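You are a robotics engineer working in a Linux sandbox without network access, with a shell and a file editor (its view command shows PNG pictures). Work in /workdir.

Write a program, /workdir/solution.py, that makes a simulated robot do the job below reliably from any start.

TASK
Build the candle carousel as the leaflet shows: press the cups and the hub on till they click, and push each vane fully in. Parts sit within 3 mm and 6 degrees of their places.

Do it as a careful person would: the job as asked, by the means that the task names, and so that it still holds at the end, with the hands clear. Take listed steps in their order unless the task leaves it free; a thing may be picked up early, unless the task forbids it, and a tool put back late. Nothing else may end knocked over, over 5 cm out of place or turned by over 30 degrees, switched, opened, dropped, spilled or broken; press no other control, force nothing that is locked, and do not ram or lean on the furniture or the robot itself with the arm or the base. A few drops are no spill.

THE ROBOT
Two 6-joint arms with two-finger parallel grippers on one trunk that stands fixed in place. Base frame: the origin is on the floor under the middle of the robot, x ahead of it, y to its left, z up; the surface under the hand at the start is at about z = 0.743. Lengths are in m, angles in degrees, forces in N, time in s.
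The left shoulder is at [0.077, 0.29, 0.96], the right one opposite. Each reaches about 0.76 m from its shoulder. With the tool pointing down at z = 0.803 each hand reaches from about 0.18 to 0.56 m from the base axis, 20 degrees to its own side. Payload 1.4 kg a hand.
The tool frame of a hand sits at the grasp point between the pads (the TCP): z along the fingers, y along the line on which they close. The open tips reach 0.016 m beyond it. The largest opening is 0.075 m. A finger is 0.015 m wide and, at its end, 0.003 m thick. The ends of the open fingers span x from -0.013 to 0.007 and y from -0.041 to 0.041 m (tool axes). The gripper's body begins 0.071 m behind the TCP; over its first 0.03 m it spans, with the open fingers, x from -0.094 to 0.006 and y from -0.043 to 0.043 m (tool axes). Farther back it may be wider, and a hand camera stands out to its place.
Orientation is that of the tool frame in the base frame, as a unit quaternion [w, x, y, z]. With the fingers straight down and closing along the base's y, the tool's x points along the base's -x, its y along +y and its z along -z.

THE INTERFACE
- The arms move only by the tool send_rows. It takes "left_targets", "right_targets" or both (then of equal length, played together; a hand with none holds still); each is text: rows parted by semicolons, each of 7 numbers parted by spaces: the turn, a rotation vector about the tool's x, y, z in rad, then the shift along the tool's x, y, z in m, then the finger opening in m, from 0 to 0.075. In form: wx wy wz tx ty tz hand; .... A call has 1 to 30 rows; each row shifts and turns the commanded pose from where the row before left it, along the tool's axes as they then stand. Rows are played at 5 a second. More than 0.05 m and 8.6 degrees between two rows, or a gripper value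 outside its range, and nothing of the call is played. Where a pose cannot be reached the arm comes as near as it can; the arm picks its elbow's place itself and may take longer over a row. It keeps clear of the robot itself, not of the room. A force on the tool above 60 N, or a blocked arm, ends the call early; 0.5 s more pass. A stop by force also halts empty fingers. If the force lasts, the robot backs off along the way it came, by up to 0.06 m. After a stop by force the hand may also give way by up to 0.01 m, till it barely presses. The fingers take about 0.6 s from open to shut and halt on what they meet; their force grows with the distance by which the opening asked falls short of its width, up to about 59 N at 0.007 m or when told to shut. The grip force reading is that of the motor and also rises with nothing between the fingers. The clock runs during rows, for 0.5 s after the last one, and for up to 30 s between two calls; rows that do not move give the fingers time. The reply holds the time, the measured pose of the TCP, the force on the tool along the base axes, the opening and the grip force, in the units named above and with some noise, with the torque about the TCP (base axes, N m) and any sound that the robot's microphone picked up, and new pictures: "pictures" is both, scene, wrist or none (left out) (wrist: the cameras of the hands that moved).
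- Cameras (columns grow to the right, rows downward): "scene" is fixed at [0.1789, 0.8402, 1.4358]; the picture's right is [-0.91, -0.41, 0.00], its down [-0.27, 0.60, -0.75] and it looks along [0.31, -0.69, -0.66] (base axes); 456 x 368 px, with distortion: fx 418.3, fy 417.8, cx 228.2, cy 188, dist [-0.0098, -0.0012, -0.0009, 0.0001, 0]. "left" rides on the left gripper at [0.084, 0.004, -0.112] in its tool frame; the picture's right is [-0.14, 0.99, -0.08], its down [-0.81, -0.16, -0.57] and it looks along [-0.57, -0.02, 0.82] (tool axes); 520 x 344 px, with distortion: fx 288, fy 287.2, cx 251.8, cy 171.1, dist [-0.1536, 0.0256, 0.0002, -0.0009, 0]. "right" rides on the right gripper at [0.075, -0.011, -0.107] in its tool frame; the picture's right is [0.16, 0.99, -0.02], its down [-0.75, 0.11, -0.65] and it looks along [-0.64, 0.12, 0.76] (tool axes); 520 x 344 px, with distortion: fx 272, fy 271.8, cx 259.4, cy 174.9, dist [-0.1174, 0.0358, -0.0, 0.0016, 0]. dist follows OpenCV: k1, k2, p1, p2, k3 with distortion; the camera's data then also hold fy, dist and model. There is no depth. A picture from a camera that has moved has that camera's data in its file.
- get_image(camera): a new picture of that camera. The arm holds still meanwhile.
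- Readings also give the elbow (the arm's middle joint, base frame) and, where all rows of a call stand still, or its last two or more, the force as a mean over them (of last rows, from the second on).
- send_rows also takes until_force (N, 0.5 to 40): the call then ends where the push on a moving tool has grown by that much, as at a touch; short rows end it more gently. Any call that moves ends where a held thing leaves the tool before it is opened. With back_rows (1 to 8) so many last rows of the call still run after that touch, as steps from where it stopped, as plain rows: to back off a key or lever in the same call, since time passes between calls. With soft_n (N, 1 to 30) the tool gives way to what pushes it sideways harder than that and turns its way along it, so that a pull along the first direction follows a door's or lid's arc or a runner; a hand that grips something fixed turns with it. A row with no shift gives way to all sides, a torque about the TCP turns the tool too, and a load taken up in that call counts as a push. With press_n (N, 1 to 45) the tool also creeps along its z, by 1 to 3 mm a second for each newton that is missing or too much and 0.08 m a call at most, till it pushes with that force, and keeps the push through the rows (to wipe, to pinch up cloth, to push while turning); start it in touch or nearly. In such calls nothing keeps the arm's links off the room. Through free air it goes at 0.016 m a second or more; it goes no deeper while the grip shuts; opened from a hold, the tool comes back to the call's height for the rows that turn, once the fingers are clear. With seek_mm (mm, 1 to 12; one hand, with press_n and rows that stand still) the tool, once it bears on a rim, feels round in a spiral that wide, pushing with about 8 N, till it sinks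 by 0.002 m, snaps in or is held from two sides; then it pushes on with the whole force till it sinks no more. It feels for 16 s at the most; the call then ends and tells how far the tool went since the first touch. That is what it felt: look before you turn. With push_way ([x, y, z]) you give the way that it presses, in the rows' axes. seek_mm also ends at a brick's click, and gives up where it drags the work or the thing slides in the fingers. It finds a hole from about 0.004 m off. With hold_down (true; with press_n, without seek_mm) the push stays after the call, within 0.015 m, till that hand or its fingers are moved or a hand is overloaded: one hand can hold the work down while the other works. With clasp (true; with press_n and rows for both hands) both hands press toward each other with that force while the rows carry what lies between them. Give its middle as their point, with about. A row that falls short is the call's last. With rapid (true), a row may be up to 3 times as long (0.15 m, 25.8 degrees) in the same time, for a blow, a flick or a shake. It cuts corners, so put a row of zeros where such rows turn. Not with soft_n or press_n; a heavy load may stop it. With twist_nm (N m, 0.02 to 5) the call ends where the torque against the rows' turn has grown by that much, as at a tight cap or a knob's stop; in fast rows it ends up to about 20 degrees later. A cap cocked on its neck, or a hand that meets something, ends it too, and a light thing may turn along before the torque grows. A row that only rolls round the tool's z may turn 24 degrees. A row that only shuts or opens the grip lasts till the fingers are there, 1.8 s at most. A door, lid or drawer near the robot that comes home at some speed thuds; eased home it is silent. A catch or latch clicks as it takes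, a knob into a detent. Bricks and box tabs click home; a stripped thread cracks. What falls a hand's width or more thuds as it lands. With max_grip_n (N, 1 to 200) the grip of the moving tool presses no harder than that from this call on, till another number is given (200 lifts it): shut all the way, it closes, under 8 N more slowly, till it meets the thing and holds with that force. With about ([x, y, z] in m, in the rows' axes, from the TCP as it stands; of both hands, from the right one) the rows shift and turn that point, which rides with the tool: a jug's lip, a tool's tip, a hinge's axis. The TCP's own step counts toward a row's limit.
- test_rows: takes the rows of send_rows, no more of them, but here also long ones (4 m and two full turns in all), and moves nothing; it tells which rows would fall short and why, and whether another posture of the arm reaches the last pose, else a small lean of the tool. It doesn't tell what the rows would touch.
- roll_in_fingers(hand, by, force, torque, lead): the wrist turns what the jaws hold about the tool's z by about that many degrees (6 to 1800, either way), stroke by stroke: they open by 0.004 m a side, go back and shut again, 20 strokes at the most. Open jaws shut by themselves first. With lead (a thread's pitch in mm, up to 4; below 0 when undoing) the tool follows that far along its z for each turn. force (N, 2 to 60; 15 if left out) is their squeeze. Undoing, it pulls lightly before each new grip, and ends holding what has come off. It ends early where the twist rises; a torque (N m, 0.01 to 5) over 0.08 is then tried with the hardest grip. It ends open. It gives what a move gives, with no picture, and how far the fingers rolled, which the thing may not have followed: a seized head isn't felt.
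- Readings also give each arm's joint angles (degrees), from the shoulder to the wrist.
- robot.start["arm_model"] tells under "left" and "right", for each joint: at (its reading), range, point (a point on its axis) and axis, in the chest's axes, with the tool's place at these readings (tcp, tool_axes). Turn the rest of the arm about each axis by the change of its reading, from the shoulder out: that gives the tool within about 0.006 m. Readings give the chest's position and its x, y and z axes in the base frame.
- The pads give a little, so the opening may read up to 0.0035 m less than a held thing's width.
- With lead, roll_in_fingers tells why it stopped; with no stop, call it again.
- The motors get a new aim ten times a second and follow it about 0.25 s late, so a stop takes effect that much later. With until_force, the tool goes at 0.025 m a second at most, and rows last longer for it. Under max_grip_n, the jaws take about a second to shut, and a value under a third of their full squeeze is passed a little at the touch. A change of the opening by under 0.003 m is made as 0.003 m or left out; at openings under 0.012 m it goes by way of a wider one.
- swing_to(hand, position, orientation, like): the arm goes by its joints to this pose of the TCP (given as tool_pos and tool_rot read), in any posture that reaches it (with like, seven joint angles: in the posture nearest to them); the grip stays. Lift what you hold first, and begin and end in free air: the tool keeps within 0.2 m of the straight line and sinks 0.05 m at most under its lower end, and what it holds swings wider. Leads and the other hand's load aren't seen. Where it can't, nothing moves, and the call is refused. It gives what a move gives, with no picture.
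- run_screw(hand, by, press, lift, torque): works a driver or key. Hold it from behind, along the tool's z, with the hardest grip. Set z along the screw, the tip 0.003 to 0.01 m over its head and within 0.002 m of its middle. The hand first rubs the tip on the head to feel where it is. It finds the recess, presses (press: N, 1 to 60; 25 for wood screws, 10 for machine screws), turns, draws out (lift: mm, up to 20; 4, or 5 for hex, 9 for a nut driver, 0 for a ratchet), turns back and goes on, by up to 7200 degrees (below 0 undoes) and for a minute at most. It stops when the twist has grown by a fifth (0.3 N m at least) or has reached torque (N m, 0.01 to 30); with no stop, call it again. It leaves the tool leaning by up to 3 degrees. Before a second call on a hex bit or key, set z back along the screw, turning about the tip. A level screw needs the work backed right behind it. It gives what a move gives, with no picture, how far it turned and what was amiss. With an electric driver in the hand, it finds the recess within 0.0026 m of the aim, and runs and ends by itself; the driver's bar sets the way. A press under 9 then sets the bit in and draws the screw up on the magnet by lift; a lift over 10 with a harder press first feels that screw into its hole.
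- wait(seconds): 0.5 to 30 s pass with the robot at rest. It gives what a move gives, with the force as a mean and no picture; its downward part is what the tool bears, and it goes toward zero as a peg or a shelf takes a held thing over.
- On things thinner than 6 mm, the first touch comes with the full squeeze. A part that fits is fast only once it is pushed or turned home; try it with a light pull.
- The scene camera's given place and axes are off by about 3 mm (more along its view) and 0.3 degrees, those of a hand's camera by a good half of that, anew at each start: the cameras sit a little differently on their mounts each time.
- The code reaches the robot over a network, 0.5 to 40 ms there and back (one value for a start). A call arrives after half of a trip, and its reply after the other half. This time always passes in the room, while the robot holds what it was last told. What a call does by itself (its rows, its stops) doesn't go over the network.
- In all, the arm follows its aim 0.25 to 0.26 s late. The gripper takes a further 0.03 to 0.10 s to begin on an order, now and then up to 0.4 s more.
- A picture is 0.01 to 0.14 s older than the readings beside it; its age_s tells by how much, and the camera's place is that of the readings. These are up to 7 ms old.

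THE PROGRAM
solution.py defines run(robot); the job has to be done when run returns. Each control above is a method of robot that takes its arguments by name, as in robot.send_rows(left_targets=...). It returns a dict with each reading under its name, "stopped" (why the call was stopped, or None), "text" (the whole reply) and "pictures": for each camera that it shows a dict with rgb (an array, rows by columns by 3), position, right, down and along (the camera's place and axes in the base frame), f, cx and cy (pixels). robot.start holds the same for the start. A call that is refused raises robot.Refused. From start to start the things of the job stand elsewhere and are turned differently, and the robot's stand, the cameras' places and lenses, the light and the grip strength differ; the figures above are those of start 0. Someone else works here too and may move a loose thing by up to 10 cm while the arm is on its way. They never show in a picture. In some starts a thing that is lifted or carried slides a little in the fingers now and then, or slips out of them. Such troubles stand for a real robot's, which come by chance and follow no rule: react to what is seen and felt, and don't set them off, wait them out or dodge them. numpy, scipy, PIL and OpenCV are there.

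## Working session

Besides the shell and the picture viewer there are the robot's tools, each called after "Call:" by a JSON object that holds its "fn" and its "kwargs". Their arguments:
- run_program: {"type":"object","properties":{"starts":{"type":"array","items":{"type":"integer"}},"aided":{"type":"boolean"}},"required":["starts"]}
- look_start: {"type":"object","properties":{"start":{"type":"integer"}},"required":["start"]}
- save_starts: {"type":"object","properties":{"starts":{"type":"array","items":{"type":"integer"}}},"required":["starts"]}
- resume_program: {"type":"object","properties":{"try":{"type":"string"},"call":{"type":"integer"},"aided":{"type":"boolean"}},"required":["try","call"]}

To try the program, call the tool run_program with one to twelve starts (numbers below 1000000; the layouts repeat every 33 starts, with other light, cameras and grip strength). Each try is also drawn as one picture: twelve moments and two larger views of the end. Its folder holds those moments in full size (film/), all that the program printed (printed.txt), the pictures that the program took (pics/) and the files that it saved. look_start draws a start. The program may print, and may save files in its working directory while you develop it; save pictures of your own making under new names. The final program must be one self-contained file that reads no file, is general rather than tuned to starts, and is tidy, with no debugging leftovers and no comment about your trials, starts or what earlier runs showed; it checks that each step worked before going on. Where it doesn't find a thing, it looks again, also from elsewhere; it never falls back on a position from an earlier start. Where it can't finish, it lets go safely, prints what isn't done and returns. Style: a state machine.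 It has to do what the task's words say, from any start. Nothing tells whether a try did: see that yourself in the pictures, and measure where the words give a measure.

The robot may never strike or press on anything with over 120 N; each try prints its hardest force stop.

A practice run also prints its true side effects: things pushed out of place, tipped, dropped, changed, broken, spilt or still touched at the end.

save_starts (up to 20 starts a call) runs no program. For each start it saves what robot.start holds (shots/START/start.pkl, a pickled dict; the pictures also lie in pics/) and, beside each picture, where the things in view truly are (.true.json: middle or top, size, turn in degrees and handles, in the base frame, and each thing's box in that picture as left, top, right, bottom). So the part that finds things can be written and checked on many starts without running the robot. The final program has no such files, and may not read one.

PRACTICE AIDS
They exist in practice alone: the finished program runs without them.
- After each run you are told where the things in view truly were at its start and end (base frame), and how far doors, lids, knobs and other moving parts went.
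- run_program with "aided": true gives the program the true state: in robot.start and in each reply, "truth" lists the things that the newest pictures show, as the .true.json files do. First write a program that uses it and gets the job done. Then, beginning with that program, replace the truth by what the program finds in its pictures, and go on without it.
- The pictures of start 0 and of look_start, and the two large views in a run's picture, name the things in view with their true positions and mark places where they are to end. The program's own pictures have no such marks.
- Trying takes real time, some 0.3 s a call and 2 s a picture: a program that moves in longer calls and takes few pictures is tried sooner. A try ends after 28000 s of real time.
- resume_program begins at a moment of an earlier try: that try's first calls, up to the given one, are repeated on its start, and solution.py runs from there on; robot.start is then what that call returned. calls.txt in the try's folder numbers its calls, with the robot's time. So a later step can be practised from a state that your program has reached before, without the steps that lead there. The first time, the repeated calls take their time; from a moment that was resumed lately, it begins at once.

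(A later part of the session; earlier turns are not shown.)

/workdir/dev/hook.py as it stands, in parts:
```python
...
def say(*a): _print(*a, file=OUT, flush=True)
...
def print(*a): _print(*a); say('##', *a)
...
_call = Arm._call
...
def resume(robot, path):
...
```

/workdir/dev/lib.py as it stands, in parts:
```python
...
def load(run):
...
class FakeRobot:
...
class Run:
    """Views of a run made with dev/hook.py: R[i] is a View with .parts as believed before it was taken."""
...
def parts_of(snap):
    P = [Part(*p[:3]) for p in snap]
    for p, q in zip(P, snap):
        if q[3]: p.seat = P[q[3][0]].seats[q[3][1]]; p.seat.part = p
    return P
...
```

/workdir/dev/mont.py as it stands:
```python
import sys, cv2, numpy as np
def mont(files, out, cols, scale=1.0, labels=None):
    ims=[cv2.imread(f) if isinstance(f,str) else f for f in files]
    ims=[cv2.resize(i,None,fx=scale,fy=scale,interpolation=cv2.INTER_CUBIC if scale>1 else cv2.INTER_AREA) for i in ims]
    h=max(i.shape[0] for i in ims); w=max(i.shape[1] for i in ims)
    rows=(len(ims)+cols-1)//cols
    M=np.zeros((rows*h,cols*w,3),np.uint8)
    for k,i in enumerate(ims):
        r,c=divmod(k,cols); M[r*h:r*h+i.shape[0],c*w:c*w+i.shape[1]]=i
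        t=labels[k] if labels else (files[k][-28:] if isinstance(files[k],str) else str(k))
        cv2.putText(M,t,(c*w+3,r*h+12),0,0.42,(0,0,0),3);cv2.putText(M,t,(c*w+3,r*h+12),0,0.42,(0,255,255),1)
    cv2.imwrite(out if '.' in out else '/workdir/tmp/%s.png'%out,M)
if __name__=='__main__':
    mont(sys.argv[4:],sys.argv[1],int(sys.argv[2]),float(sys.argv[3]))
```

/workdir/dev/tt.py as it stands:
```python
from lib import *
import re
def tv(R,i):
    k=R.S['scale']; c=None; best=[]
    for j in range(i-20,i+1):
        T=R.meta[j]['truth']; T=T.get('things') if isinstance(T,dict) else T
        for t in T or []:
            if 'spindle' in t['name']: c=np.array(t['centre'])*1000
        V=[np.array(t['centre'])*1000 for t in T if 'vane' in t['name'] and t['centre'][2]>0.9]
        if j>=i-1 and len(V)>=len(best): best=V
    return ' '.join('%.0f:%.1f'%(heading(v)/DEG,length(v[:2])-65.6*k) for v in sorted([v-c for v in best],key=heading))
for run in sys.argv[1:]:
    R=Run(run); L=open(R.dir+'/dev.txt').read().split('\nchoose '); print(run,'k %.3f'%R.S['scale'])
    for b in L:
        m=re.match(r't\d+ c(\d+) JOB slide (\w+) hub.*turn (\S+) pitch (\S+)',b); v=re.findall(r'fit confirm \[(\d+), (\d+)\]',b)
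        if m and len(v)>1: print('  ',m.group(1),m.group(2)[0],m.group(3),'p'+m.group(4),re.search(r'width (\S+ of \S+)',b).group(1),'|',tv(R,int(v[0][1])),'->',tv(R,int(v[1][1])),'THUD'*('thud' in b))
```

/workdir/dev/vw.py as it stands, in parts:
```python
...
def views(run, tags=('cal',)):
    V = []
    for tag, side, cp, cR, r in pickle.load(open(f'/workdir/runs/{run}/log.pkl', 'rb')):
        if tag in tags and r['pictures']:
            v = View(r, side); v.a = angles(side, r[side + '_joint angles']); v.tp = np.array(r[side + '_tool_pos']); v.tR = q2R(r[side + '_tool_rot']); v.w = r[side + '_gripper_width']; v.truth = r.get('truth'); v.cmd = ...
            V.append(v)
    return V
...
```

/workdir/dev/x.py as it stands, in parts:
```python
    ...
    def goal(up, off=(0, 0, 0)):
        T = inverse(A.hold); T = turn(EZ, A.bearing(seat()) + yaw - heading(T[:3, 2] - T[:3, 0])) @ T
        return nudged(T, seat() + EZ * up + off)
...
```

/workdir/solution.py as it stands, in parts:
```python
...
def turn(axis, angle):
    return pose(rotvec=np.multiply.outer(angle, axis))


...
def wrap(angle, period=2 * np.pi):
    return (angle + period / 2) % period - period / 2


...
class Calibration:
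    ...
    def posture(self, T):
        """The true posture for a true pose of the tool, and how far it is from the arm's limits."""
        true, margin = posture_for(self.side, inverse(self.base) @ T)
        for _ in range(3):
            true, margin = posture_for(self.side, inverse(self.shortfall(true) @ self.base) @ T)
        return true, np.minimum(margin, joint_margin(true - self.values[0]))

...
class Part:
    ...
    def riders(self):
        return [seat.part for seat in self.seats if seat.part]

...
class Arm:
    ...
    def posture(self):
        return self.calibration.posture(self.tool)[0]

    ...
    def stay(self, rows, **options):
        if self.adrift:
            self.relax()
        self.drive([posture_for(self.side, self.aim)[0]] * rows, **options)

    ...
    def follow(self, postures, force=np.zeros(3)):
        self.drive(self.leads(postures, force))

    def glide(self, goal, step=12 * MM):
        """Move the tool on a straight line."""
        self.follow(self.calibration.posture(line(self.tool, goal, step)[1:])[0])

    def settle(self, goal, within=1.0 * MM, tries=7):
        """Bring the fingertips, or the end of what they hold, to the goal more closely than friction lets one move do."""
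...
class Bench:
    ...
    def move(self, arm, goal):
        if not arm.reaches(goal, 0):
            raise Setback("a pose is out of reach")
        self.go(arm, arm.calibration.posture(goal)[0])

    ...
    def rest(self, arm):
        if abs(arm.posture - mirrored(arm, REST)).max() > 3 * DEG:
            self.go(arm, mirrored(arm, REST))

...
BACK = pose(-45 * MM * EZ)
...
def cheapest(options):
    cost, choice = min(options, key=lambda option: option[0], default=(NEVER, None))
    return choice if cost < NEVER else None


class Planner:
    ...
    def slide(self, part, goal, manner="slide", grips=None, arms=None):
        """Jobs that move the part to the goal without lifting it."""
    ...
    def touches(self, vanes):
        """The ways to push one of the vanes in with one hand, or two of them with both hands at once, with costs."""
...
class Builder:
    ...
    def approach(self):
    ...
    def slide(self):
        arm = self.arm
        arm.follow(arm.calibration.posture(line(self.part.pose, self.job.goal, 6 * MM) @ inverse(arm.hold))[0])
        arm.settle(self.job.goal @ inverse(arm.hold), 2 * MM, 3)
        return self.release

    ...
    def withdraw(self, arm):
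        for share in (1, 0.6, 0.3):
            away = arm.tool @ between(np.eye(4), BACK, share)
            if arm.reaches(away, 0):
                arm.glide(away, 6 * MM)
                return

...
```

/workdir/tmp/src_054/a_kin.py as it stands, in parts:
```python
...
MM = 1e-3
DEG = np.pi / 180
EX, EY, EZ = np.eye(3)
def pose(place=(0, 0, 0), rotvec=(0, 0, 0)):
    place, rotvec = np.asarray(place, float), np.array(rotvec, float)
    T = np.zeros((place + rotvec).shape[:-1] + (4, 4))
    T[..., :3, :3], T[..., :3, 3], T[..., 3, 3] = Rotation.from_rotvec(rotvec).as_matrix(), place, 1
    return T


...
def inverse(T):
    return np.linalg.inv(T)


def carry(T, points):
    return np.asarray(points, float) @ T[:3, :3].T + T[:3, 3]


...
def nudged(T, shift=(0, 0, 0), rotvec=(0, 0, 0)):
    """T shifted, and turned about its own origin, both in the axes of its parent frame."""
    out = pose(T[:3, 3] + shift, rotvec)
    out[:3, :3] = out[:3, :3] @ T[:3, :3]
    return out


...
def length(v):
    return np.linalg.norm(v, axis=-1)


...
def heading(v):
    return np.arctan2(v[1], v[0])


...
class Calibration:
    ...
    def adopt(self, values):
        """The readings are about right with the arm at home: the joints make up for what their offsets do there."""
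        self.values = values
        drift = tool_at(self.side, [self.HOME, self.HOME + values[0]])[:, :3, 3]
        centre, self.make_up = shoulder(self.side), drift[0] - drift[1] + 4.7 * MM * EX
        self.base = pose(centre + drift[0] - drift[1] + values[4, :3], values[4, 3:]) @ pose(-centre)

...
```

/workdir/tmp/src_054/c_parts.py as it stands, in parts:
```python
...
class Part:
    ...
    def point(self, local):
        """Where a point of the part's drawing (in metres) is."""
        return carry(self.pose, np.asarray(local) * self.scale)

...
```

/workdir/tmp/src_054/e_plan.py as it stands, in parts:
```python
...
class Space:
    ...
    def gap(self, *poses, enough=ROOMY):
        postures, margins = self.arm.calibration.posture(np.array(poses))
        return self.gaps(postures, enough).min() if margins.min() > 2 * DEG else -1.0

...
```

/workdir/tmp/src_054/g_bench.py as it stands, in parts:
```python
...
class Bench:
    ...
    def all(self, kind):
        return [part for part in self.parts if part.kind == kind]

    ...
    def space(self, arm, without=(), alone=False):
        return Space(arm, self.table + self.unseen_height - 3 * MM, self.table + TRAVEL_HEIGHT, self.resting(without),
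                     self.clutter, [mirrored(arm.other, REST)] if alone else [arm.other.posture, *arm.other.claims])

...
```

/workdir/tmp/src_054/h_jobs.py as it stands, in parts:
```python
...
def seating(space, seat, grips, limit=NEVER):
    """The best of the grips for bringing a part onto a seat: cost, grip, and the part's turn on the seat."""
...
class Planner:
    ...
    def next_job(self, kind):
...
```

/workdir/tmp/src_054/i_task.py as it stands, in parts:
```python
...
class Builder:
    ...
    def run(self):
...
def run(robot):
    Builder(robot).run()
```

```bash
cd /workdir/dev && cat >> lib.py <<'E'
def state_bench(run, call):
    S = pickle.load(open(f'/workdir/runs/{run}/state_{call}.pkl', 'rb')); B = Bench(FakeRobot(int(run.split('start')[1]) % 33))
    m = {}; f = open(f'/workdir/runs/{run}/views.pkl', 'rb')
    while len(m) < 2: d = pickle.load(f); m[d['side']] = d
    for A in B.arms: A.calibration.adopt(S['cals'][A.side]); A.lens = carry(inverse(m[A.side]['read_tool']), m[A.side]['read_camera'][:3, 3])
    B.parts = parts_of(S['parts']); B.foot = B.all('foot')[0]; B.unseen_height = 0.0
    for k in ('clutter', 'table', 'scale', 'borders', 'rails'): setattr(B, k, S[k])
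    P = Planner(B); P.site = S['site']; return B, P
E
cat > q.py <<'E'
from lib import *
B,P=state_bench('054_start118',1628); P.whim=0.3
R=Run('054_start118')
j=P.next_job('fir'); print(j.manner,j.arm.side,j.grip.cost)
sp=B.space(j.arm,[j.part],True); c,g,s=seating(sp,j.goal,[j.grip]); T=j.goal.pose@s@j.grip.tool
print(c,T, [sp.gap(nudged(T,h*MM*EZ))*1000 for h in range(0,100,5)])
T=R.meta[387]['tool']; print(T); sp.load(0.026); print([round(sp.gap(nudged(T,h*MM*EZ))*1000,1) for h in range(-70,30,5)])
for p in B.all('candle'): print(carry(inverse(T),p.point([0,0,0.068]))*1000,carry(inverse(T),p.point([0,0,0.0]))*1000)
E
OMP_NUM_THREADS=1 python q.py
```

```text
carry left 2.646937451891053
5.396427167943537 [[-0.2  -0.94 -0.28  0.43]
 [-0.55  0.34 -0.76 -0.05]
 [ 0.81  0.   -0.58  0.79]
 [ 0.    0.    0.    1.  ]] [np.float64(2.05588583253956), np.float64(5.760062454158367), np.float64(5.429785594228086), np.float64(4.931867745010934), np.float64(5.389201634998509), np.float64(6.754606124398284), np.float64(8.432950515818314), np.float64(8.459014867434668), np.float64(8.501839729807369), np.float64(8.561187466150983), np.float64(8.636736108791679), np.float64(8.728087764864103), np.float64(9.858078602910867), np.float64(12.334951459488991), np.float64(15.007972848741579), np.float64(17.97947314654923), np.float64(16.44599445098248), np.float64(12.134928047946586), np.float64(8.103204827972476), np.float64(4.524646641597933)]
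[[-0.21 -0.94 -0.26  0.44]
 [-0.51  0.33 -0.79 -0.06]
 [ 0.84 -0.03 -0.55  0.86]
 [ 0.    0.    0.    1.  ]]
[np.float64(-0.0), np.float64(0.3), np.float64(0.3), np.float64(0.3), np.float64(0.3), np.float64(0.4), np.float64(0.4), np.float64(-0.2), np.float64(0.5), np.float64(0.3), np.float64(0.4), np.float64(-0.1), np.float64(0.6), np.float64(0.6), np.float64(1.5), np.float64(2.4), np.float64(7.3), np.float64(12.3), np.float64(16.2), np.float64(13.5)]
[-31.72  10.4  -18.04] [-86.03  12.79  16.58]
[ 13.5  -75.41  55.06] [-40.81 -72.99  89.69]
[ 62.86   9.92 125.12] [  8.56  12.33 159.75]
[18.39 96.14 52.8 ] [-35.91  98.55  87.43]
```

```bash
cd /workdir && grep -n "^choose\|## Set\|## The\|!!\|true vanes" runs/054_start114/dev.txt | cut -c1-150 | sed -n 19,62p; cat dev/x5.py; cd dev; OMP_NUM_THREADS=1 python tt.py 053_start107 053_start108 054_start11{1,2,3,4,5,6,7,8}
```

```text
472:choose t1010 c786 JOB carry left fir [734.4 314.6 745.3] -> [440.7 -93.6 780. ] pitch 52 cost 1.7
505:choose t1073 c842 JOB carry right hub [334.  102.7 745.5] -> [ 400.2 -120.1  967.9] pitch 29 cost 0.0
545:   !! 1149.5 {'heard': 'snap'}
553:choose t1156 c907 JOB carry left vane [530.4 225.3 759.5] -> [ 384.6 -122.2  984. ] pitch 0 cost 0.9
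589:      true vanes t1218  -163:1.6
592:choose t1243 c980 JOB slide right hub [ 400.9 -118.1  969.6] -> [ 400.9 -118.1  969.6] turn 15 pitch 29 cost 0.0
603:choose t1267 c997 JOB carry left vane [466.8 223.7 759.4] -> [ 386.  -111.2  985.5] pitch 8 cost 1.2
639:      true vanes t1327  -147:4.3 153:4.2
642:choose t1351 c1067 JOB rake left vane [592.7 227.  760.7] -> [474.7 226.2 760.7] pitch 30 cost 0.5
652:choose t1397 c1088 JOB slide right hub [ 401.6 -118.9  969.7] -> [ 401.6 -118.9  969.7] turn 45 pitch 29 cost 0.0
658:   !! 1418.8 {'heard': 'thud, thud'}
664:choose t1427 c1106 JOB carry left vane [481.6 221.6 760.1] -> [ 388.5 -108.1  985.5] pitch 16 cost 0.8
700:      true vanes t1485  -104:7.7 136:4.9
702:## Setback in 'audit': a vane is not where it was
705:choose t1567 c1201 PRODS r-104
708:      true vanes t1582  136:7.7
711:choose t1613 c1221 JOB carry left vane [ 344.6 -342.2  747.4] -> [ 385.4 -123.1  984. ] pitch 32 cost 0.4
750:      true vanes t1684  -163:6.6 -103:5.1 138:11.3
753:choose t1709 c1300 PRODS l138
756:      true vanes t1726  -164:9.2 -104:5.6 136:4.2
759:choose t1754 c1320 PRODS r-163
762:      true vanes t1765  -165:3.9 -105:5.8 136:7.0
765:choose t1797 c1340 JOB slide right hub [ 401.8 -118.6  968.9] -> [ 401.8 -118.6  968.9] turn 60 pitch 29 cost 0.0
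771:   !! 1819.0 {'heard': 'thud, thud, thud, thud'}
777:choose t1828 c1358 JOB carry left vane [526.3 361.7 759.9] -> [ 389.4 -107.3  985.7] pitch 24 cost 0.6
813:      true vanes t1890  -44:8.4 136:1.3
815:## Setback in 'audit': a vane is not where it was
821:choose t2000 c1477 PRODS r-44
824:      true vanes t2014  -44:1.3 136:1.3
827:choose t2042 c1496 JOB carry right vane [ 406.4 -379.5  748.2] -> [ 397.6 -134.9  984.5] pitch 8 cost -0.7
864:      true vanes t2107  -106:5.1 -46:3.5 134:4.9
867:choose t2133 c1566 JOB carry left vane [463.4 360.  759.1] -> [ 385.3 -122.4  984.1] pitch 8 cost 0.6
903:      true vanes t2198  -167:4.2 -107:10.3 -47:6.0 133:5.9
906:choose t2227 c1641 PRODS r-106
909:      true vanes t2239  -167:7.5 -107:3.8 -47:5.8 133:6.2
912:choose t2267 c1661 PRODS r-167
915:      true vanes t2281  -167:4.3 -107:7.5 -47:5.7 133:7.0
918:choose t2314 c1682 PRODS r-106
921:      true vanes t2327  -167:8.5 -107:4.9 -47:7.2 133:6.2
924:choose t2353 c1701 JOB rake left vane [589.8 363.4 760. ] -> [491.6 363.2 760. ] pitch 25 cost 0.4
933:choose t2399 c1720 JOB slide right hub [ 401.9 -119.4  969.6] -> [ 401.9 -119.4  969.6] turn 60 pitch 29 cost 0.0
939:   !! 2423.1 {'heard': 'thud, thud, thud, thud'}
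945:choose t2432 c1739 JOB carry left vane [497.6 361.1 759.9] -> [ 389.9 -106.8  985.9] pitch 24 cost 0.8
982:      true vanes t2492  -170:8.6 11:8.8 131:3.7

LOG = open('settle.pkl', 'wb')
_follow = Arm.follow
def follow(self, postures, *a):
    before = self.angles; _follow(self, postures, *a)
    pickle.dump((sys._getframe(1).f_code.co_name, sys._getframe(2).f_code.co_name, self.side, self.held and self.held.kind, len(postures), before, posture_for(self.side, self.aim)[0], self.angles, postures[-1] - self.posture, self.trim), LOG); LOG.flush()
Arm.follow = follow
def sway(b, F, A):
    at = b.over_seat(b.seat.depth); u = ring(b.arm.bearing(b.part.place) + 90 * DEG); P = []
    for s in (1, -1): b.arm.rub(at, -F * EZ, np.outer(np.linspace(0 if s > 0 else -1, 1, 4 if s > 0 else 7)[1:], s * A * MM * u)); P.append(b.part.place)
    b.arm.rub(at, -F * EZ, np.zeros((2, 3)))
    return (P[0] - P[1]) @ u / MM
_insert = Builder.insert
def insert(self):
    arm, seat = self.arm, self.seat; rnd = np.random.default_rng(NOW['calls']); base, hold = seat.base.pose, arm.hold
    for off, F, rub in [(0, 2, 0), (4, 2, 0), (2, 1.5, 1), (2.5, 2, 1), (3, 1.5, 1), (3.5, 2, 1), (7, 1.5, 0)]:
        a = rnd.uniform(0, 7) if rub else arm.bearing(self.part.place); seat.base.pose = nudged(base, ring(a, off * MM)); arm.hold = hold
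        arm.settle(self.over_seat(seat.depth + 3 * MM), 0.6 * MM); arm.glide(self.over_seat(seat.depth - 4 * MM), 1.5 * MM); p0 = self.part.place - (seat.mouth - ring(a, off * MM))
        if rub: arm.rub(self.over_seat(seat.depth), -F * EZ, strokes(12 * MM))
        p1 = self.part.place - (seat.mouth - ring(a, off * MM)); s = sway(self, F, 10); p2 = self.part.place - (seat.mouth - ring(a, off * MM))
        say('TRIAL', arm.side, off, F, rub, p0 / MM, p1 / MM, 'sway %.1f' % s, p2 / MM)
        seat.base.pose = base; arm.glide(nudged(arm.tool, 8 * MM * EZ), 3 * MM)
    arm.settle(self.over_seat(seat.depth + 3 * MM), 0.6 * MM); self.measure(1.5); arm.settle(self.over_seat(seat.depth + 3 * MM), 0.6 * MM)
    return _insert(self)
Builder.insert = insert
_choose = Builder.choose
def choose(self):
    NOW['B'] = self
    return None if self.bench.undone().get('cup', 0) <= 2 else _choose(self)
Builder.choose = choose
053_start107 k 0.976
   1058 r -30 p29 20.9 of 21.5 | -170:0.9 129:1.4 -> 100:2.1 160:0.8 
   1149 r -60 p29 20.9 of 21.5 | -139:0.5 100:4.0 160:0.8 -> 42:4.6 101:1.3 161:0.5 
   1246 r -60 p29 20.9 of 21.5 | -139:1.2 41:6.1 101:1.1 161:0.5 -> -19:6.8 41:1.2 101:1.1 161:1.4 
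   1343 r -60 p29 21.1 of 21.5 | -138:0.4 -18:6.5 42:1.8 101:1.3 161:4.6 -> -76:6.1 -16:1.5 44:2.5 103:5.8 163:0.8 
053_start108 k 0.948
   1275 r 75 p29 20.3 of 20.9 | -127:5.0 -66:2.3 113:1.0 174:0.2 -> -172:1.5 -113:1.9 -53:5.0 7:1.3 
   1372 r 75 p29 20.3 of 20.9 | -175:1.1 -114:1.4 -55:7.5 5:3.1 125:0.3 -> -161:1.4 -101:2.0 -41:1.0 19:6.8 79:2.9 
054_start111 k 0.977
   1392 r -15 p29 21.0 of 21.5 | -174:1.3 -114:2.6 126:1.7 -> -128:2.1 112:1.8 172:1.5 
   1566 r 75 p37 21.2 of 21.5 | -128:2.9 -67:0.9 112:1.8 172:1.5 -> -175:1.2 -114:1.7 -55:3.3 5:1.2 
   1761 r 90 p37 21.2 of 21.5 | -175:1.2 -114:1.7 -55:3.3 6:1.3 126:1.1 -> -147:1.7 -87:2.0 -27:2.1 33:3.9 93:2.0 
054_start112 k 0.974
   1236 r 30 p29 21.0 of 21.4 | -126:1.3 -65:1.0 174:3.5 -> -159:4.8 -99:0.9 -39:0.8 
   1356 l 60 p29 21.3 of 21.4 | -160:5.4 -99:0.9 -39:0.8 141:0.8 -> -170:2.2 -110:5.4 -50:1.4 10:1.1 
   1410 r 30 p30 21.1 of 21.4 | -170:2.2 -110:5.4 -50:1.4 10:1.1 -> -141:1.5 -81:6.0 -21:1.3 39:2.2 
   1524 l 45 p29 20.9 of 21.4 | -141:0.8 -81:6.0 -21:1.3 39:2.2 159:1.3 -> -155:1.0 -95:1.4 -35:7.1 24:1.9 84:1.5 
054_start113 k 1.010
   1342 r 45 p29 21.6 of 22.2 | -143:2.4 -84:1.1 157:1.0 -> -158:1.5 -99:3.6 -39:0.6 
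   1458 r 75 p30 21.9 of 22.2 | -163:0.8 -103:6.5 -43:0.3 138:1.0 -> -147:0.3 -87:0.8 -28:8.5 32:1.2 
   1589 r 60 p29 21.6 of 22.2 | -147:0.3 -87:1.8 -27:1.3 33:0.3 153:0.9 -> -147:2.6 -88:0.8 -28:0.9 32:2.0 92:0.8 
054_start114 k 1.047
   980 r 15 p29 22.8 of 23.0 | -163:1.6 -> -147:1.5 
   1088 r 45 p29 22.3 of 23.0 | -147:4.3 153:4.2 -> -102:7.0 THUD
   1340 r 60 p29 22.3 of 23.0 | -165:3.9 -105:5.8 136:7.0 -> -44:7.7 THUD
   1720 r 60 p29 22.8 of 23.0 | -167:9.2 -107:4.7 -47:6.3 133:7.0 -> -167:8.2 13:8.2 THUD
   1836 r 90 p29 22.6 of 23.0 | -170:8.6 11:8.8 131:3.7 -> -79:8.8 100:9.6 THUD
   2006 r -52 p29 22.6 of 23.0 | -132:4.3 -72:6.0 108:6.0 -> -124:7.6 56:8.4 THUD
   2114 r -60 p37 22.8 of 23.0 | -124:7.6 56:8.4 -> -4:8.6 176:8.5 
   2261 r 90 p38 22.6 of 23.0 | -124:4.0 -4:8.5 176:8.6 -> -94:9.6 86:9.6 THUD
054_start115 k 1.048
   1246 r -30 p29 22.7 of 23.0 | -155:0.6 144:0.7 -> 114:0.2 174:2.6 
   1321 r -75 p29 22.5 of 23.0 | -127:1.3 114:0.2 174:3.7 -> 38:1.1 98:8.1 158:1.3 
   1444 r -60 p29 22.7 of 23.0 | -143:1.3 38:1.1 98:1.0 157:1.7 -> -21:0.9 39:4.5 98:1.0 159:0.9 
054_start116 k 0.951
   1176 r 60 p29 20.8 of 20.9 | -170:3.7 -109:1.2 130:1.5 -> -170:1.6 -111:5.0 -51:0.9 
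   1263 r 75 p30 20.8 of 20.9 | -172:1.2 -112:4.5 -51:1.6 128:1.0 -> -157:1.7 -97:2.1 -37:5.4 23:1.7 
   1413 l 60 p29 20.5 of 20.9 | -161:1.2 -100:1.6 -40:7.1 19:2.1 139:0.7 -> -160:1.5 -101:1.7 -41:1.4 19:6.6 79:1.7 
054_start117 k 1.070
   1126 r -30 p29 23.1 of 23.5 | -155:0.5 144:0.0 -> 118:1.4 178:0.9 
   1202 r -75 p37 23.1 of 23.5 | -121:1.2 118:1.4 178:0.9 -> 48:0.7 109:0.7 169:4.2 
   1331 r -60 p29 23.0 of 23.5 | -130:0.8 51:0.9 110:1.3 169:6.1 -> -11:1.0 50:0.1 110:6.4 170:0.9 
   1475 r -60 p37 23.3 of 23.5 | -129:0.9 -9:0.7 52:1.1 111:7.1 170:1.8 -> -68:1.1 -8:0.5 52:6.8 112:1.1 173:1.4 
054_start118 k 0.948
   1029 r 15 p29 20.5 of 20.9 | -123:0.8 176:1.0 -> -169:-0.0 -108:1.1 
   1126 r 75 p29 20.2 of 20.9 | -170:0.8 -110:3.6 131:1.0 -> -154:-0.0 -94:1.0 -33:4.9 
   1226 r 45 p29 20.7 of 20.9 | -153:1.8 -94:1.9 -34:6.3 147:0.8 -> -170:0.8 -110:0.4 -49:1.6 11:7.1 
   1318 r -90 p29 20.5 of 20.9 | -169:2.9 -109:1.4 -50:1.7 10:6.9 131:1.0 -> -136:1.5 -77:6.7 43:0.8 103:3.6 164:1.4 
   1355 r -67 p29 20.7 of 20.9 | -136:1.5 -76:1.6 43:0.8 103:3.6 164:1.4 -> -142:2.6 -23:1.9 38:3.4 97:1.3 158:1.5 
```

```bash
cd /workdir/dev && sed -n 603,664p ../runs/054_start114/dev.txt | grep -v check_hold | cut -c1-190; cat > tw.py <<'E'
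from lib import *
# tw.py RUN a b : fitted vanes, when changed
R=Run(sys.argv[1]); k=R.S['scale']; c=None; last=''; f=None
for i in range(int(sys.argv[2])-30,min(int(sys.argv[3]),len(R))):
    T=R.meta[i]['truth']; T=T.get('things') if isinstance(T,dict) else T
    for t in T or []:
        if 'spindle' in t['name']: c=np.array(t['centre'])*1000; st=t['tilt']; sy=t['yaw']
        if 'foot' in t['name']: f=np.array(t['centre'])*1000
    if i<int(sys.argv[2]) or not T: continue
    V=sorted([(np.array(t['centre'])*1000-(2*c-f),t) for t in T if 'vane' in t['name'] and t['centre'][2]>0.9],key=lambda x:heading(x[0]))
    s='sp %s z%.0f y%.0f | '%((c-f)[:2].round(),c[2],sy)+' '.join('%.0f: %.1f z%.0f t%d y%.0f,'%(heading(v)/DEG,length(v[:2])-65.6*k,t['centre'][2]*1000,t['tilt'],t['yaw']) for v,t in V)
    if s!=last and V: print(i,R.meta[i]['side'][0],s)
    last=s
E
OMP_NUM_THREADS=1 python tw.py 054_start114 205 330
```

```text
choose t1267 c997 JOB carry left vane [466.8 223.7 759.4] -> [ 386.  -111.2  985.5] pitch 8 cost 1.2
      fit confirm [223] vane 0.77 [-0.3  0.5  0.9] [0. 0. 0.]
      fit confirm [223, 224] vane 0.78 [-0.4 -1.2 -1.5] [ 0.   0.  -0.3]
      fit confirm [223, 224, 225] vane 0.79 [-0.1  0.6  0. ] [ 0.  0. -0.]
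  approach t1286 c1009 miss [ 0.3  0.9 -0.3]
  grasp t1290 c1011 width 45.1 of 45.5
  lift t1293 c1013 
  carry t1300 c1016 hold [-3.3  0.3 -2.6] [-0.1 -1.2 -0.1]
      turn hub -0.1
      fit sight [227, 228] hub 0.88 [-0.2  0.  -0.1] [ 0.  0. -0.]
  sight t1305 c1021 rel [53.7  0.5  0.7] [-0.5 -0.3  0.9]
      fit measure [229, 230] hub 0.85 [-0.3 -0.8 -0.5] [0.  0.  0.1] vane 0.53 [ 0.3 -0.   0.7] [ 0.  -0.2 -0.3]
    seen rel [34.2 -1.2  1.6] [-0.4 -0.  -0.4]
      fit measure [231, 232] hub 0.87 [ 0.2 -0.1 -0.1] [-0.   0.  -0.2] vane 0.53 [-0.2 -0.4  0.1] [-0.3  0.1 -0.1]
    seen rel [26.7 -0.  -0.5] [-0.   0.2 -0. ]
  align t1313 c1035 rel [24.5  0.2 -0.2] [-0.   0.2 -0.1]
      fit measure [233, 234] hub 0.81 [ 0.1 -0.9 -0.2] [-0.  -0.   0.2] vane 0.51 [-0.2 -0.3 -0.5] [ 0.4  0.3 -0.5]
    seen rel [14.3  0.3 -0.7] [-0.2 -0.4 -0.4]
  insert t1317 c1040 rel [14.3  0.3 -0.7] [-0.2 -0.4 -0.4]
      fit measure [235, 236] hub 0.78 [ 2.7 -2.4  0.5] [-0.   0.   0.7] vane 0.53 [-0.2 -0.1  0.2] [-0.1 -0.3 -0.2]
    seen rel [ 2.3  0.3 -0.9] [-0.4 -0.8 -0.8]
  slide_in t1322 c1046 rel [ 2.6 -0.5  0.5] [-0.1  0.   0.3]
  release t1326 c1048 
      fit measure [237, 238] hub 0.84 [-2.4  3.7  1. ] [-0. -0. -0.] vane 0.57 [-4.  -0.5 -3.6] [-1.4 -1.  -2.2]
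    seen rel [ 2.1  0.5 -5.8] [ 0.7  0.  -2.3]
## A vane is fitted.
  inspect t1327 c1052 
   scene
      true vanes t1327  -147:4.3 153:4.2
      turn hub 0.0
  audit t1351 c1067 [5.3 5.4][ 153.3 -146.7]
choose t1351 c1067 JOB rake left vane [592.7 227.  760.7] -> [474.7 226.2 760.7] pitch 30 cost 0.5
      fit confirm [243] vane 0.84 [ 0.8  1.  -0.6] [0.  0.  0.1]
      fit confirm [243, 244] vane 0.86 [-0.  -0.3 -0.2] [ 0.  0. -0.]
      fit confirm [243, 244, 245] vane 0.86 [-0.3  0.   0.5] [0. 0. 0.]
  approach t1379 c1081 miss [-1.   0.3 -0.1]
  rake t1386 c1082 
  release t1388 c1083 
      fit likeness [247] vane 0.28 [ 0.1 -0.5  0.6] [-0.2 -1.5  1.4]
      fit confirm [246, 247] vane 0.82 [ 7.  -4.5 -0.6] [0.  0.  0.4]
  review t1397 c1088 
choose t1397 c1088 JOB slide right hub [ 401.6 -118.9  969.7] -> [ 401.6 -118.9  969.7] turn 45 pitch 29 cost 0.0
      fit confirm [] hub 0.00 [0. 0. 0.] [ 0.  0. -0.]
      fit confirm [248] hub 0.80 [-0.9  0.6  0.9] [ 0.  -0.   0.2]
      fit confirm [248, 249] hub 0.79 [ 0.1 -0.1  0.5] [-0.   0.   0.1]
  approach t1410 c1096 miss [-0.1 -0.7  0.1]
  grasp t1413 c1097 width 22.3 of 23.0
   !! 1418.8 {'heard': 'thud, thud'}
  slide t1419 c1099 
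  release t1422 c1101 
      turn hub -0.2
      fit confirm [250, 251] hub 0.84 [0. 0. 0.] [-0. -0. -0.]
  review t1427 c1106 
choose t1427 c1106 JOB carry left vane [481.6 221.6 760.1] -> [ 388.5 -108.1  985.5] pitch 16 cost 0.8
205 l sp [0. 0.] z878 y-123 | -164: 30.4 z983 t34 y-161,
207 l sp [0. 0.] z878 y-123 | -162: 26.2 z985 t35 y-162,
209 l sp [0. 0.] z878 y-123 | -162: 13.2 z984 t34 y-162,
211 l sp [1. 1.] z878 y-124 | -161: 2.2 z984 t35 y-162,
213 l sp [0. 0.] z878 y-124 | -163: 1.6 z983 t35 y-163,
221 r sp [0. 0.] z878 y-109 | -147: 1.5 z983 t35 y-148,
227 l sp [0. 0.] z878 y-109 | -147: 1.5 z983 t35 y-148, 153: 54.8 z987 t35 y152,
229 l sp [0. 0.] z878 y-109 | -147: 1.5 z983 t35 y-148, 151: 33.8 z985 t35 y152,
231 l sp [0. 0.] z878 y-109 | -147: 1.5 z983 t35 y-148, 152: 26.2 z984 t35 y152,
233 l sp [0. 0.] z878 y-109 | -148: 2.4 z983 t35 y-148, 153: 13.6 z984 t35 y152,
235 l sp [ 1. -1.] z878 y-108 | -146: 3.4 z983 t34 y-147, 153: 0.7 z985 t35 y153,
237 l sp [0. 0.] z878 y-108 | -147: 4.3 z982 t35 y-147, 153: 4.2 z982 t35 y153,
250 r sp [0. 0.] z878 y-64 | -102: 7.0 z982 t35 y-103,
256 l sp [0. 0.] z878 y-64 | -102: 7.0 z982 t35 y-103, 138: 54.6 z987 t35 y138,
258 l sp [0. 0.] z878 y-64 | -102: 7.0 z982 t35 y-103, 138: 34.0 z985 t35 y137,
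260 l sp [0. 0.] z878 y-64 | -102: 7.0 z982 t35 y-103, 138: 27.6 z984 t35 y137,
262 l sp [0. 0.] z878 y-65 | -104: 6.5 z982 t35 y-104, 137: 13.4 z984 t35 y137,
263 r sp [0. 0.] z878 y-65 | -104: 7.5 z982 t35 y-104, 137: 13.4 z984 t35 y137,
264 l sp [1. 0.] z878 y-65 | -103: 8.5 z982 t34 y-104, 137: -0.7 z985 t35 y137,
266 l sp [0. 0.] z878 y-65 | -104: 7.7 z982 t35 y-104, 136: 4.9 z982 t35 y136,
275 r sp [0. 0.] z878 y-65 | 136: 4.9 z982 t35 y136,
276 r sp [0. 0.] z878 y-65 | -104: 7.7 z982 t35 y-104, 136: 4.9 z982 t35 y136,
277 r sp [0. 0.] z878 y-65 | 136: 4.9 z982 t35 y136,
278 l sp [0. 0.] z878 y-65 | -104: 1.4 z983 t35 y-104, 136: 7.7 z982 t35 y136,
286 l sp [0. 0.] z878 y-65 | -163: 54.4 z983 t145 y-164, -104: 1.4 z983 t35 y-104, 136: 7.7 z982 t35 y136,
288 l sp [0. 0.] z878 y-65 | -164: 34.5 z984 t145 y-164, -104: 1.4 z983 t35 y-104, 136: 7.7 z982 t35 y136,
290 l sp [0. 0.] z878 y-65 | -164: 25.0 z985 t145 y-163, -104: 1.4 z983 t35 y-104, 136: 7.7 z982 t35 y136,
292 l sp [1. 0.] z878 y-64 | -163: 20.2 z984 t145 y-164, -101: 1.7 z983 t34 y-103, 137: 7.8 z982 t36 y137,
293 r sp [1. 0.] z878 y-64 | -163: 20.2 z984 t145 y-164, -101: 1.7 z983 t34 y-103, 137: 9.2 z982 t36 y137,
294 l sp [ 0. -1.] z878 y-64 | -163: 5.7 z985 t145 y-162, -102: 2.9 z982 t35 y-103, 137: 9.9 z982 t35 y137,
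296 l sp [1. 0.] z878 y-64 | -162: -0.4 z985 t145 y-162, -102: 3.9 z983 t34 y-103, 137: 9.9 z982 t36 y137,
298 l sp [0. 0.] z878 y-64 | -163: 6.6 z982 t145 y-163, -103: 5.1 z982 t35 y-103, 138: 11.3 z981 t35 y137,
304 l sp [0. 0.] z878 y-65 | -164: 9.2 z981 t145 y-164, -104: 5.6 z982 t35 y-104, 136: 4.9 z982 t35 y136,
308 l sp [0. 0.] z878 y-66 | -165: 3.9 z982 t145 y-165, -105: 5.8 z982 t35 y-105, 136: 7.0 z982 t35 y135,
314 r sp [0. 0.] z878 y-5 | -44: 7.7 z982 t35 y-44,
320 l sp [0. 0.] z878 y-5 | -44: 7.7 z982 t35 y-44, 136: 53.0 z987 t35 y136,
322 l sp [0. 0.] z878 y-5 | -44: 7.7 z982 t35 y-44, 135: 33.9 z986 t35 y136,
324 l sp [0. 0.] z878 y-5 | -44: 7.7 z982 t35 y-44, 136: 26.1 z984 t35 y136,
326 l sp [0. 0.] z878 y-6 | -44: 7.7 z982 t35 y-45, 136: 12.7 z985 t35 y137,
328 l sp [1. 0.] z878 y-6 | -45: 9.1 z981 t35 y-45, 137: -0.0 z985 t35 y137,
```

```bash
cd /workdir && cat dev/x4.py; sed -n 1086,1104p runs/054_start114/calls.txt | cut -c1-200; grep -n "hold \[" runs/054_start114/dev.txt | cut -c1-100 | head -40
```

```text
def truths(A):
    T = A.robot.get_image(camera='scene').get('truth'); return T.get('things') if isinstance(T, dict) else T
def one(b, vane, over, slope, run=8, only=None, rows=(1, 0)):
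    B = b.bench; PAR.update(over=over, slope=slope, run=run); options = []
    for arm in [only] if only else B.arms:
        prods, stroke = prods_of(vane); tools = vane.pose @ [prod.tool for prod in prods]
        costs = [prod.cost for prod in prods] + NEVER * ~arm.reaches(pose(stroke) @ tools)
        cost, number = easiest(B.space(arm, (), not only).load(0), tools, costs, 0 * EZ)
        options.append((cost, Job("prod", arm, vane, prods[number], stroke)))
    job = cheapest(options)
    if not job: return
    A = job.arm
    say('PROD', A.side, '%.0f' % (heading(vane.seat.outward) / DEG), 'left %.1f' % (vane.seat.way_left(vane) / MM))
    start = vane.pose @ job.grip.tool
    if not only: B.rest(A.other)
    A.opening = 0.0; B.move(A, start @ BACK); A.settle(start, 2 * MM)
    A.follow(A.calibration.posture(np.array([nudged(start, job.goal * k) if k else nudged(start, job.goal + 15 * MM * vane.seat.outward) for k in rows]))[0])
    b.withdraw(A); vanes(truths(A))
PAR = {}
def prods_of(vane):
    seat, run_up = vane.seat, vane.seat.way_left(vane) + PAR['run'] * MM
    way = PAR['slope'] * EZ - seat.outward
    start = pose(carry(seat.pose, 0.1 * vane.scale * EX) - 3 * MM * EZ - run_up * way, EZ * heading(seat.outward)) @ turn(EY, 4 * DEG)
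    prods = []
    for (point, normal), roll in itertools.product(FINGER_FACES, np.arange(-75, 46, 15) * DEG):
        face, across = pose(np.multiply(point, MM)), unit(np.cross(EZ, normal))
        face[:3, :3] = np.c_[-unit(np.array(normal)), across, unit(np.cross(across, normal))]
        prods.append(Grip(inverse(vane.pose) @ start @ turn(EX, -roll) @ inverse(face), 0.0, (roll + 0.2) ** 2, room=0.0))
    return prods, (run_up + PAR['over'] * MM) * way
def run(robot):
    b = resume(robot, '048_start106/state_1736.pkl'); B = b.bench; B.check = lambda: None; L, R = B.arms; hub = B.all('hub')[0]
    vanes(truths(L)); order = lambda: sorted(B.all('vane'), key=lambda v: wrap(heading(v.seat.outward) - 45 * DEG))
    for over, slope, rows in [(7, 0.5, (1, 1, 0)), (8, 0.3, (1, 0)), (5, 0.3, (0.6, 1, 0))]:
        say('ROUND', over, slope, rows)
        for v in order():
            try: one(b, v, over, slope, rows=rows)
            except Setback as e: say(e); L.relax(); R.relax()
        b.audit()
    for H in (L, R, L, R):
        say('HOLD', H.side)
        try:
            job = cheapest(b.planner.slide(hub, hub.pose, arms=[H])); job = job._replace(grip=job.grip._replace(squeeze=LIGHT_SQUEEZE)); b.job, b.arm, b.part, b.seat = job, H, hub, None
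            b.approach(); b.grasp(); H.held = None; say('gripped'); vanes(truths(H))
        except Setback as e: say(e); continue
        for v in order():
            try: one(b, v, 6, 0.3, only=H.other, rows=(1, 1, 0))
            except Setback as e: say(e); H.other.relax()
        try: B.rest(H.other)
        except Setback as e: say(e)
        b.let_go(H); say('released'); vanes(truths(H))
    b.audit()
    v = order()[0]; cost, grip, spin = seating(B.space(R, [v], True), v.seat, grips_of('vane', v.scale)); say('PULL', cost)
    B.rest(L); R.opening = grip.opening + 0.01; T = v.pose @ grip.tool @ pose(3 * MM * EZ); B.move(R, T @ BACK); R.settle(T); R.shut(20); say(R.width); vanes(truths(R))
    for k in (3, 6, 10, 0, -5):
        R.glide(nudged(T, k * MM * v.seat.outward), 1.5 * MM); say('pulled', k, (R.tool - T)[:3, 3] @ v.seat.outward / MM); vanes(truths(R))
    R.fingers(0.06); b.withdraw(R); vanes(truths(R))
    for w in order()[1:]:
        one(b, w, 6, 0.3, rows=(0.2, 0.4, 0.6, 0.8, 1, 1, 0.9, 0.8, 0))
1086 1395.9 s send_rows
1087 1396.6 s send_rows
1088 1396.6 s get_image
1089 1402.3 s send_rows
1090 1406.0 s send_rows
1091 1406.8 s send_rows
1092 1406.8 s get_image
1093 1408.0 s send_rows
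1094 1408.7 s send_rows
1095 1408.8 s get_image
1096 1409.8 s send_rows
1097 1413.3 s send_rows
1098 1418.1 s send_rows
1099 1418.8 s send_rows
1100 1420.3 s send_rows
1101 1422.4 s send_rows
1102 1423.1 s send_rows
1103 1423.1 s get_image
1104 1426.0 s send_rows
11:      fit check_hold [31] cup 0.63 [0.8 0.8 0.3] [ 0.5 -1.1 -0.1]
12:      fit check_hold [31] cup 0.62 [0.9 0.8 0.4] [ 0.5 -1.3 -0.1]
13:      fit check_hold [31] cup 0.61 [ 1.   0.8 18. ] [ 0.4 -1.  -0.1]
14:      fit check_hold [31] cup 0.12 [-0.3 -1.9 -8. ] [-1.3  2.3  0. ]
26:      fit check_hold [35] cup 0.62 [ 0.9 -0.2 -0.5] [0.7 1.1 0. ]
27:      fit check_hold [35] cup 0.61 [ 1.  -0.3 -0.5] [0.7 1.3 0.2]
28:      fit check_hold [35] cup 0.43 [ 2.9 -1.  18.6] [ -6.1 -18.5   0.1]
29:      fit check_hold [35] cup 0.16 [-0.7  0.3  4.6] [0.9 2.7 0. ]
30:  carry t172 c123 hold [-0.2  0.2  0.8] [-0.4  0.4  0.1]
31:      fit check_hold [36] cup 0.63 [-1.   0.2  0.6] [-0.5 -1.6 -0.2]
32:      fit check_hold [36] cup 0.63 [-1.2  0.2  0.7] [-0.5 -1.8 -0.1]
33:      fit check_hold [36] cup 0.66 [-4.2  0.7 19.7] [ 0.9  4.6 -0.1]
34:      fit check_hold [36] cup 0.18 [ 1.6 -0.   3.8] [-0.1 -0.6  0. ]
58:      fit check_hold [47] cup 0.61 [ 1.  -0.1  0.9] [ 0.3 -1.7 -0. ]
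59:      fit check_hold [47] cup 0.61 [ 1.1 -0.1  1.1] [ 0.3 -1.8 -0.1]
60:      fit check_hold [47] cup 0.55 [-0.8 -0.2 19.5] [-0.3  3.6 -0.1]
61:      fit check_hold [47] cup 0.19 [ 1.3 -0.4 -1. ] [-0.9 10.6  0.1]
62:  carry t248 c177 hold [-0.9  0.2 -0.7] [-0.3 -1.7  0. ]
63:      fit check_hold [48, 49] cup 0.61 [ 1.1  0.6 -1.5] [-0.3  1.6 -0.1]
64:      fit check_hold [48, 49] cup 0.61 [ 1.2  0.6 -1.7] [-0.3  1.9 -0.1]
65:      fit check_hold [48, 49] cup 0.41 [ 3.   0.9 16.4] [ 3.3 -7.3  0.3]
66:      fit check_hold [48, 49] cup 0.10 [-16.1  -3.4  -2.3] [-1.5  4.3  0.1]
103:      fit check_hold [58] cup 0.62 [ 2.  -1.5 -1.9] [-0.7  0.  -0. ]
104:      fit check_hold [58] cup 0.62 [ 2.3 -1.9 -2.3] [-0.6  0.1 -0. ]
105:      fit check_hold [58] cup 0.51 [ 3.2 -3.5 14. ] [-0.2  0.6 -0.4]
106:      fit check_hold [58] cup 0.08 [-5.4  4.3 -6.4] [-5.1 -5.1 -0. ]
107:  carry t327 c241 hold [-0.8 -0.   2.5] [ 0.5 -0.3 -0.3]
108:      fit check_hold [59, 60] cup 0.67 [-1.3  1.5  2.6] [-1.6 -0.8  0.3]
109:      fit check_hold [59, 60] cup 0.66 [-1.3  1.7  2.8] [-1.7 -0.8  0.1]
110:      fit check_hold [59, 60] cup 0.43 [ 4.6 -5.9 12.1] [-0.2 -2.5 -0.1]
111:      fit check_hold [59, 60] cup 0.19 [ 1.6 -2.6 16.9] [-7.5 -5.4  0.1]
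148:      fit check_hold [71] cup 0.62 [ 0.8  0.1 -0.2] [-0.3 -1.2 -0.2]
149:      fit check_hold [71] cup 0.62 [ 1.   0.  -0.3] [-0.3 -1.3 -0.2]
150:      fit check_hold [71] cup 0.63 [-1.4  0.4 18.6] [0.7 4.7 0.1]
151:      fit check_hold [71] cup 0.19 [-1.4  0.8  0.3] [ 2.1 10.3 -0. ]
152:  carry t401 c304 hold [-1.2 -0.1 -0.5] [-0.1 -1.4  0.2]
153:      fit check_hold [72, 73] cup 0.60 [-0.1  0.5 -0.2] [ 0.1  0.4 -0.1]
154:      fit check_hold [72, 73] cup 0.61 [-0.1  0.5 -0.2] [ 0.   0.2 -0.1]
155:      fit check_hold [72, 73] cup 0.61 [-0.1  0.4 17.6] [ 0.1  0.6 -0.2]
156:      fit check_hold [72, 73] cup 0.20 [14.5  4.2  4.9] [  5.  -18.8   0.2]
```

```bash
cd /workdir && cat > dev/x6.py <<'E'

def peek(b, tag):
    A = b.bench.arms[0]; r = A.robot.get_image(camera='scene'); T = r.get('truth'); T = T.get('things') if isinstance(T, dict) else T
    at = lambda t: np.array(t['centre']) * 1000
    sp = [t for t in T if 'spindle' in t['name']]; f = [at(t) for t in T if 'foot' in t['name']][0]; c = 2 * at(sp[0]) - f
    V = sorted([(at(t) - c, t) for t in T if 'vane' in t['name'] and at(t)[2] > 900], key=lambda x: heading(x[0]))
    out = [length(v[:2]) - 65.6 * b.bench.scale for v, t in V]
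    say('PEEK %-10s t%.1f' % (tag, r['time_s']), (at(sp[0]) - f)[:2], 'z%.0f y%.0f |' % (at(sp[0])[2], sp[0]['yaw']), *['%.0f: %.1f z%.0f t%d y%.0f,' % (heading(v) / DEG, o, at(t)[2], t['tilt'], t['yaw']) for (v, t), o in zip(V, out)])
    return {int(heading(v) / DEG): o for (v, t), o in zip(V, out)}
def sync(b):
    S = peek(b, 'sync'); hub = b.bench.all('hub')[0]
    e = np.mean([wrap(h * DEG - heading(hub.pose[:3, 0]), 60 * DEG) for h in S]); hub.pose = hub.pose @ turn(EZ, e)
    for v in hub.riders():
        h = min(S, key=lambda h: abs(wrap(h * DEG - heading(v.seat.outward)))); v.pose = nudged(v.seat.pose, S[h] * MM * v.seat.outward)
def poke(b, v, calls):
    sync(b); B = b.bench; arm, vane, start, stroke = cheapest(b.planner.touches([v]))[0]
    say('POKE', arm.side, '%.0f' % (heading(v.seat.outward) / DEG), calls)
    B.rest(arm.other); arm.opening = 0.0; B.move(arm, start @ BACK); arm.settle(start, 2 * MM)
    for rows in calls:
        if rows: arm.follow(arm.calibration.posture(pose([stroke + o * MM * v.seat.outward + u * MM * EZ for o, u in rows]) @ start)[0])
        else: arm._call('wait', seconds=0.5)
        peek(b, 'rows' if rows else 'wait')
    b.withdraw(arm); peek(b, 'away')
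def hold(b, squeeze, calls, lift=0):
    sync(b); hub = b.bench.all('hub')[0]; say('HOLD', squeeze, lift)
    job = cheapest(b.planner.slide(hub, hub.pose)); job = job._replace(grip=job.grip._replace(squeeze=squeeze)); b.job, b.arm, b.part, b.seat = job, job.arm, hub, None; A = job.arm
    b.approach(); A.opening = 0.0; A.stay(1, max_grip_n=squeeze); S = peek(b, 'shut')
    if lift: A.glide(nudged(A.tool, lift * MM * EZ)); S = peek(b, 'lift')
    for _ in range(calls):
        if max(S.values()) > 9.5: break
        A._call('wait', seconds=0.5); S = peek(b, 'wait')
    A.opening = 0.04; A.stay(1); peek(b, 'open'); b.withdraw(A); peek(b, 'away')
def run(robot):
    b = resume(robot, '054_start114/state_1340.pkl'); B = b.bench; B.check = lambda: None; hub = B.all('hub')[0]
    at = lambda h: min(hub.riders(), key=lambda v: abs(wrap(heading(v.seat.outward) - h * DEG)))
    one, two = at(136), at(-165); quick = [[(0, 0), (0, 0), (15, 0)], [], [], []]
    poke(b, one, quick); poke(b, two, [[(0, 0), (0, 0)], [(15, 0)], [], [], []])
    poke(b, one, [[(0, 0), (0, 0)], [(3, -1), (6, -3)], [(9, -6)], [(15, -8)], [], []])
    poke(b, two, quick); poke(b, one, quick)
    hold(b, 5, 6)
    poke(b, two, quick); poke(b, one, quick)
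    hold(b, 30, 6)
E
cat src/*.py dev/hook.py dev/x6.py > solution.py
```

```text
(no output)
```

Call:
{"fn": "resume_program", "kwargs": {"try": "054_start114", "call": 1340, "aided": true}}

```text
start 114: the program crashed; ended at 1797 s after 3 calls; force stops 0; side effects: none; picture: runs/055_start114/film.png
truly, at the start (base frame, m): carousel foot middle [0.496, -0.032, 0.784], turned -96.0 degrees; carousel spindle middle [0.662, -0.305, 0.852], turned -133.0 degrees; little fir middle [0.515, -0.246, 0.777], turned 162.0 degrees; little fir middle [0.39, 0.227, 0.777], turned -177.0 degrees; little fir middle [0.734, 0.314, 0.777], turned 92.0 degrees; red candle middle [0.672, -0.022, 0.781], turned 115.0 degrees; red candle middle [0.308, 0.289, 0.781], turned -119.0 degrees; red candle middle [0.317, -0.271, 0.781], turned 62.0 degrees; red candle middle [0.372, -0.462, 0.781], turned 26.0 degrees; fan vane middle [0.464, 0.307, 0.761], turned -88.0 degrees; fan vane middle [0.527, 0.309, 0.761], turned -88.0 degrees; fan vane middle [0.59, 0.311, 0.761], turned -88.0 degrees; fan vane middle [0.467, 0.171, 0.761], turned -88.0 degrees; fan vane middle [0.531, 0.173, 0.761], turned -88.0 degrees; fan vane middle [0.594, 0.174, 0.761], turned -88.0 degrees; candle cup middle [0.318, -0.003, 0.76], turned 19.0 degrees
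truly, at the end (base frame, m): carousel foot middle [0.402, -0.119, 0.784], turned -62.0 degrees; carousel spindle middle [0.402, -0.119, 0.878], turned -66.0 degrees; little fir middle [0.438, -0.145, 0.812], turned 156.0 degrees; little fir middle [0.36, -0.137, 0.812], turned -180.0 degrees; little fir middle [0.406, -0.074, 0.812], turned 59.0 degrees; red candle middle [0.43, -0.029, 0.814], turned 113.0 degrees; red candle middle [0.312, -0.091, 0.814], turned -151.0 degrees; red candle middle [0.492, -0.147, 0.814], turned 44.0 degrees; fan vane middle [0.463, 0.307, 0.761], turned -88.0 degrees; fan vane middle [0.526, 0.309, 0.761], turned -88.0 degrees; fan vane middle [0.589, 0.311, 0.761], turned -88.0 degrees; fan vane middle [0.332, -0.138, 0.982], turned -165.0 degrees; fan vane middle [0.383, -0.191, 0.982], turned -105.0 degrees; candle cup middle [0.312, -0.091, 0.779], turned -2.0 degrees; candle cup middle [0.43, -0.028, 0.778], turned -64.0 degrees; candle cup middle [0.492, -0.147, 0.778], turned -60.0 degrees
Traceback (most recent call last):
  File "solution.py", line 2467, in run
    poke(b, one, quick); poke(b, two, [[(0, 0), (0, 0)], [(15, 0)], [], [], []])
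    ~~~~^^^^^^^^^^^^^^^
  File "solution.py", line 2446, in poke
    sync(b); B = b.bench; arm, vane, start, stroke = cheapest(b.planner.touches([v]))[0]
    ~~~~^^^
  File "solution.py", line 2441, in sync
    S = peek(b, 'sync'); hub = b.bench.all('hub')[0]
  File "solution.py", line 2438, in peek
    say('PEEK %-10s t%.1f' % (tag, r['time_s']), (at(sp[0]) - f)[:2], 'z%.0f y%.0f |' % (at(sp[0])[2], sp[0]['yaw']), *['%.0f: %.1f z%.0f t%d y%.0f,' % (heading(v) / DEG, o, at(t)[2], t['tilt'], t['yaw']) for (v, t), o in zip(V, out)])
                                   ~^^^^^^^^^^
KeyError: 'time_s'
```

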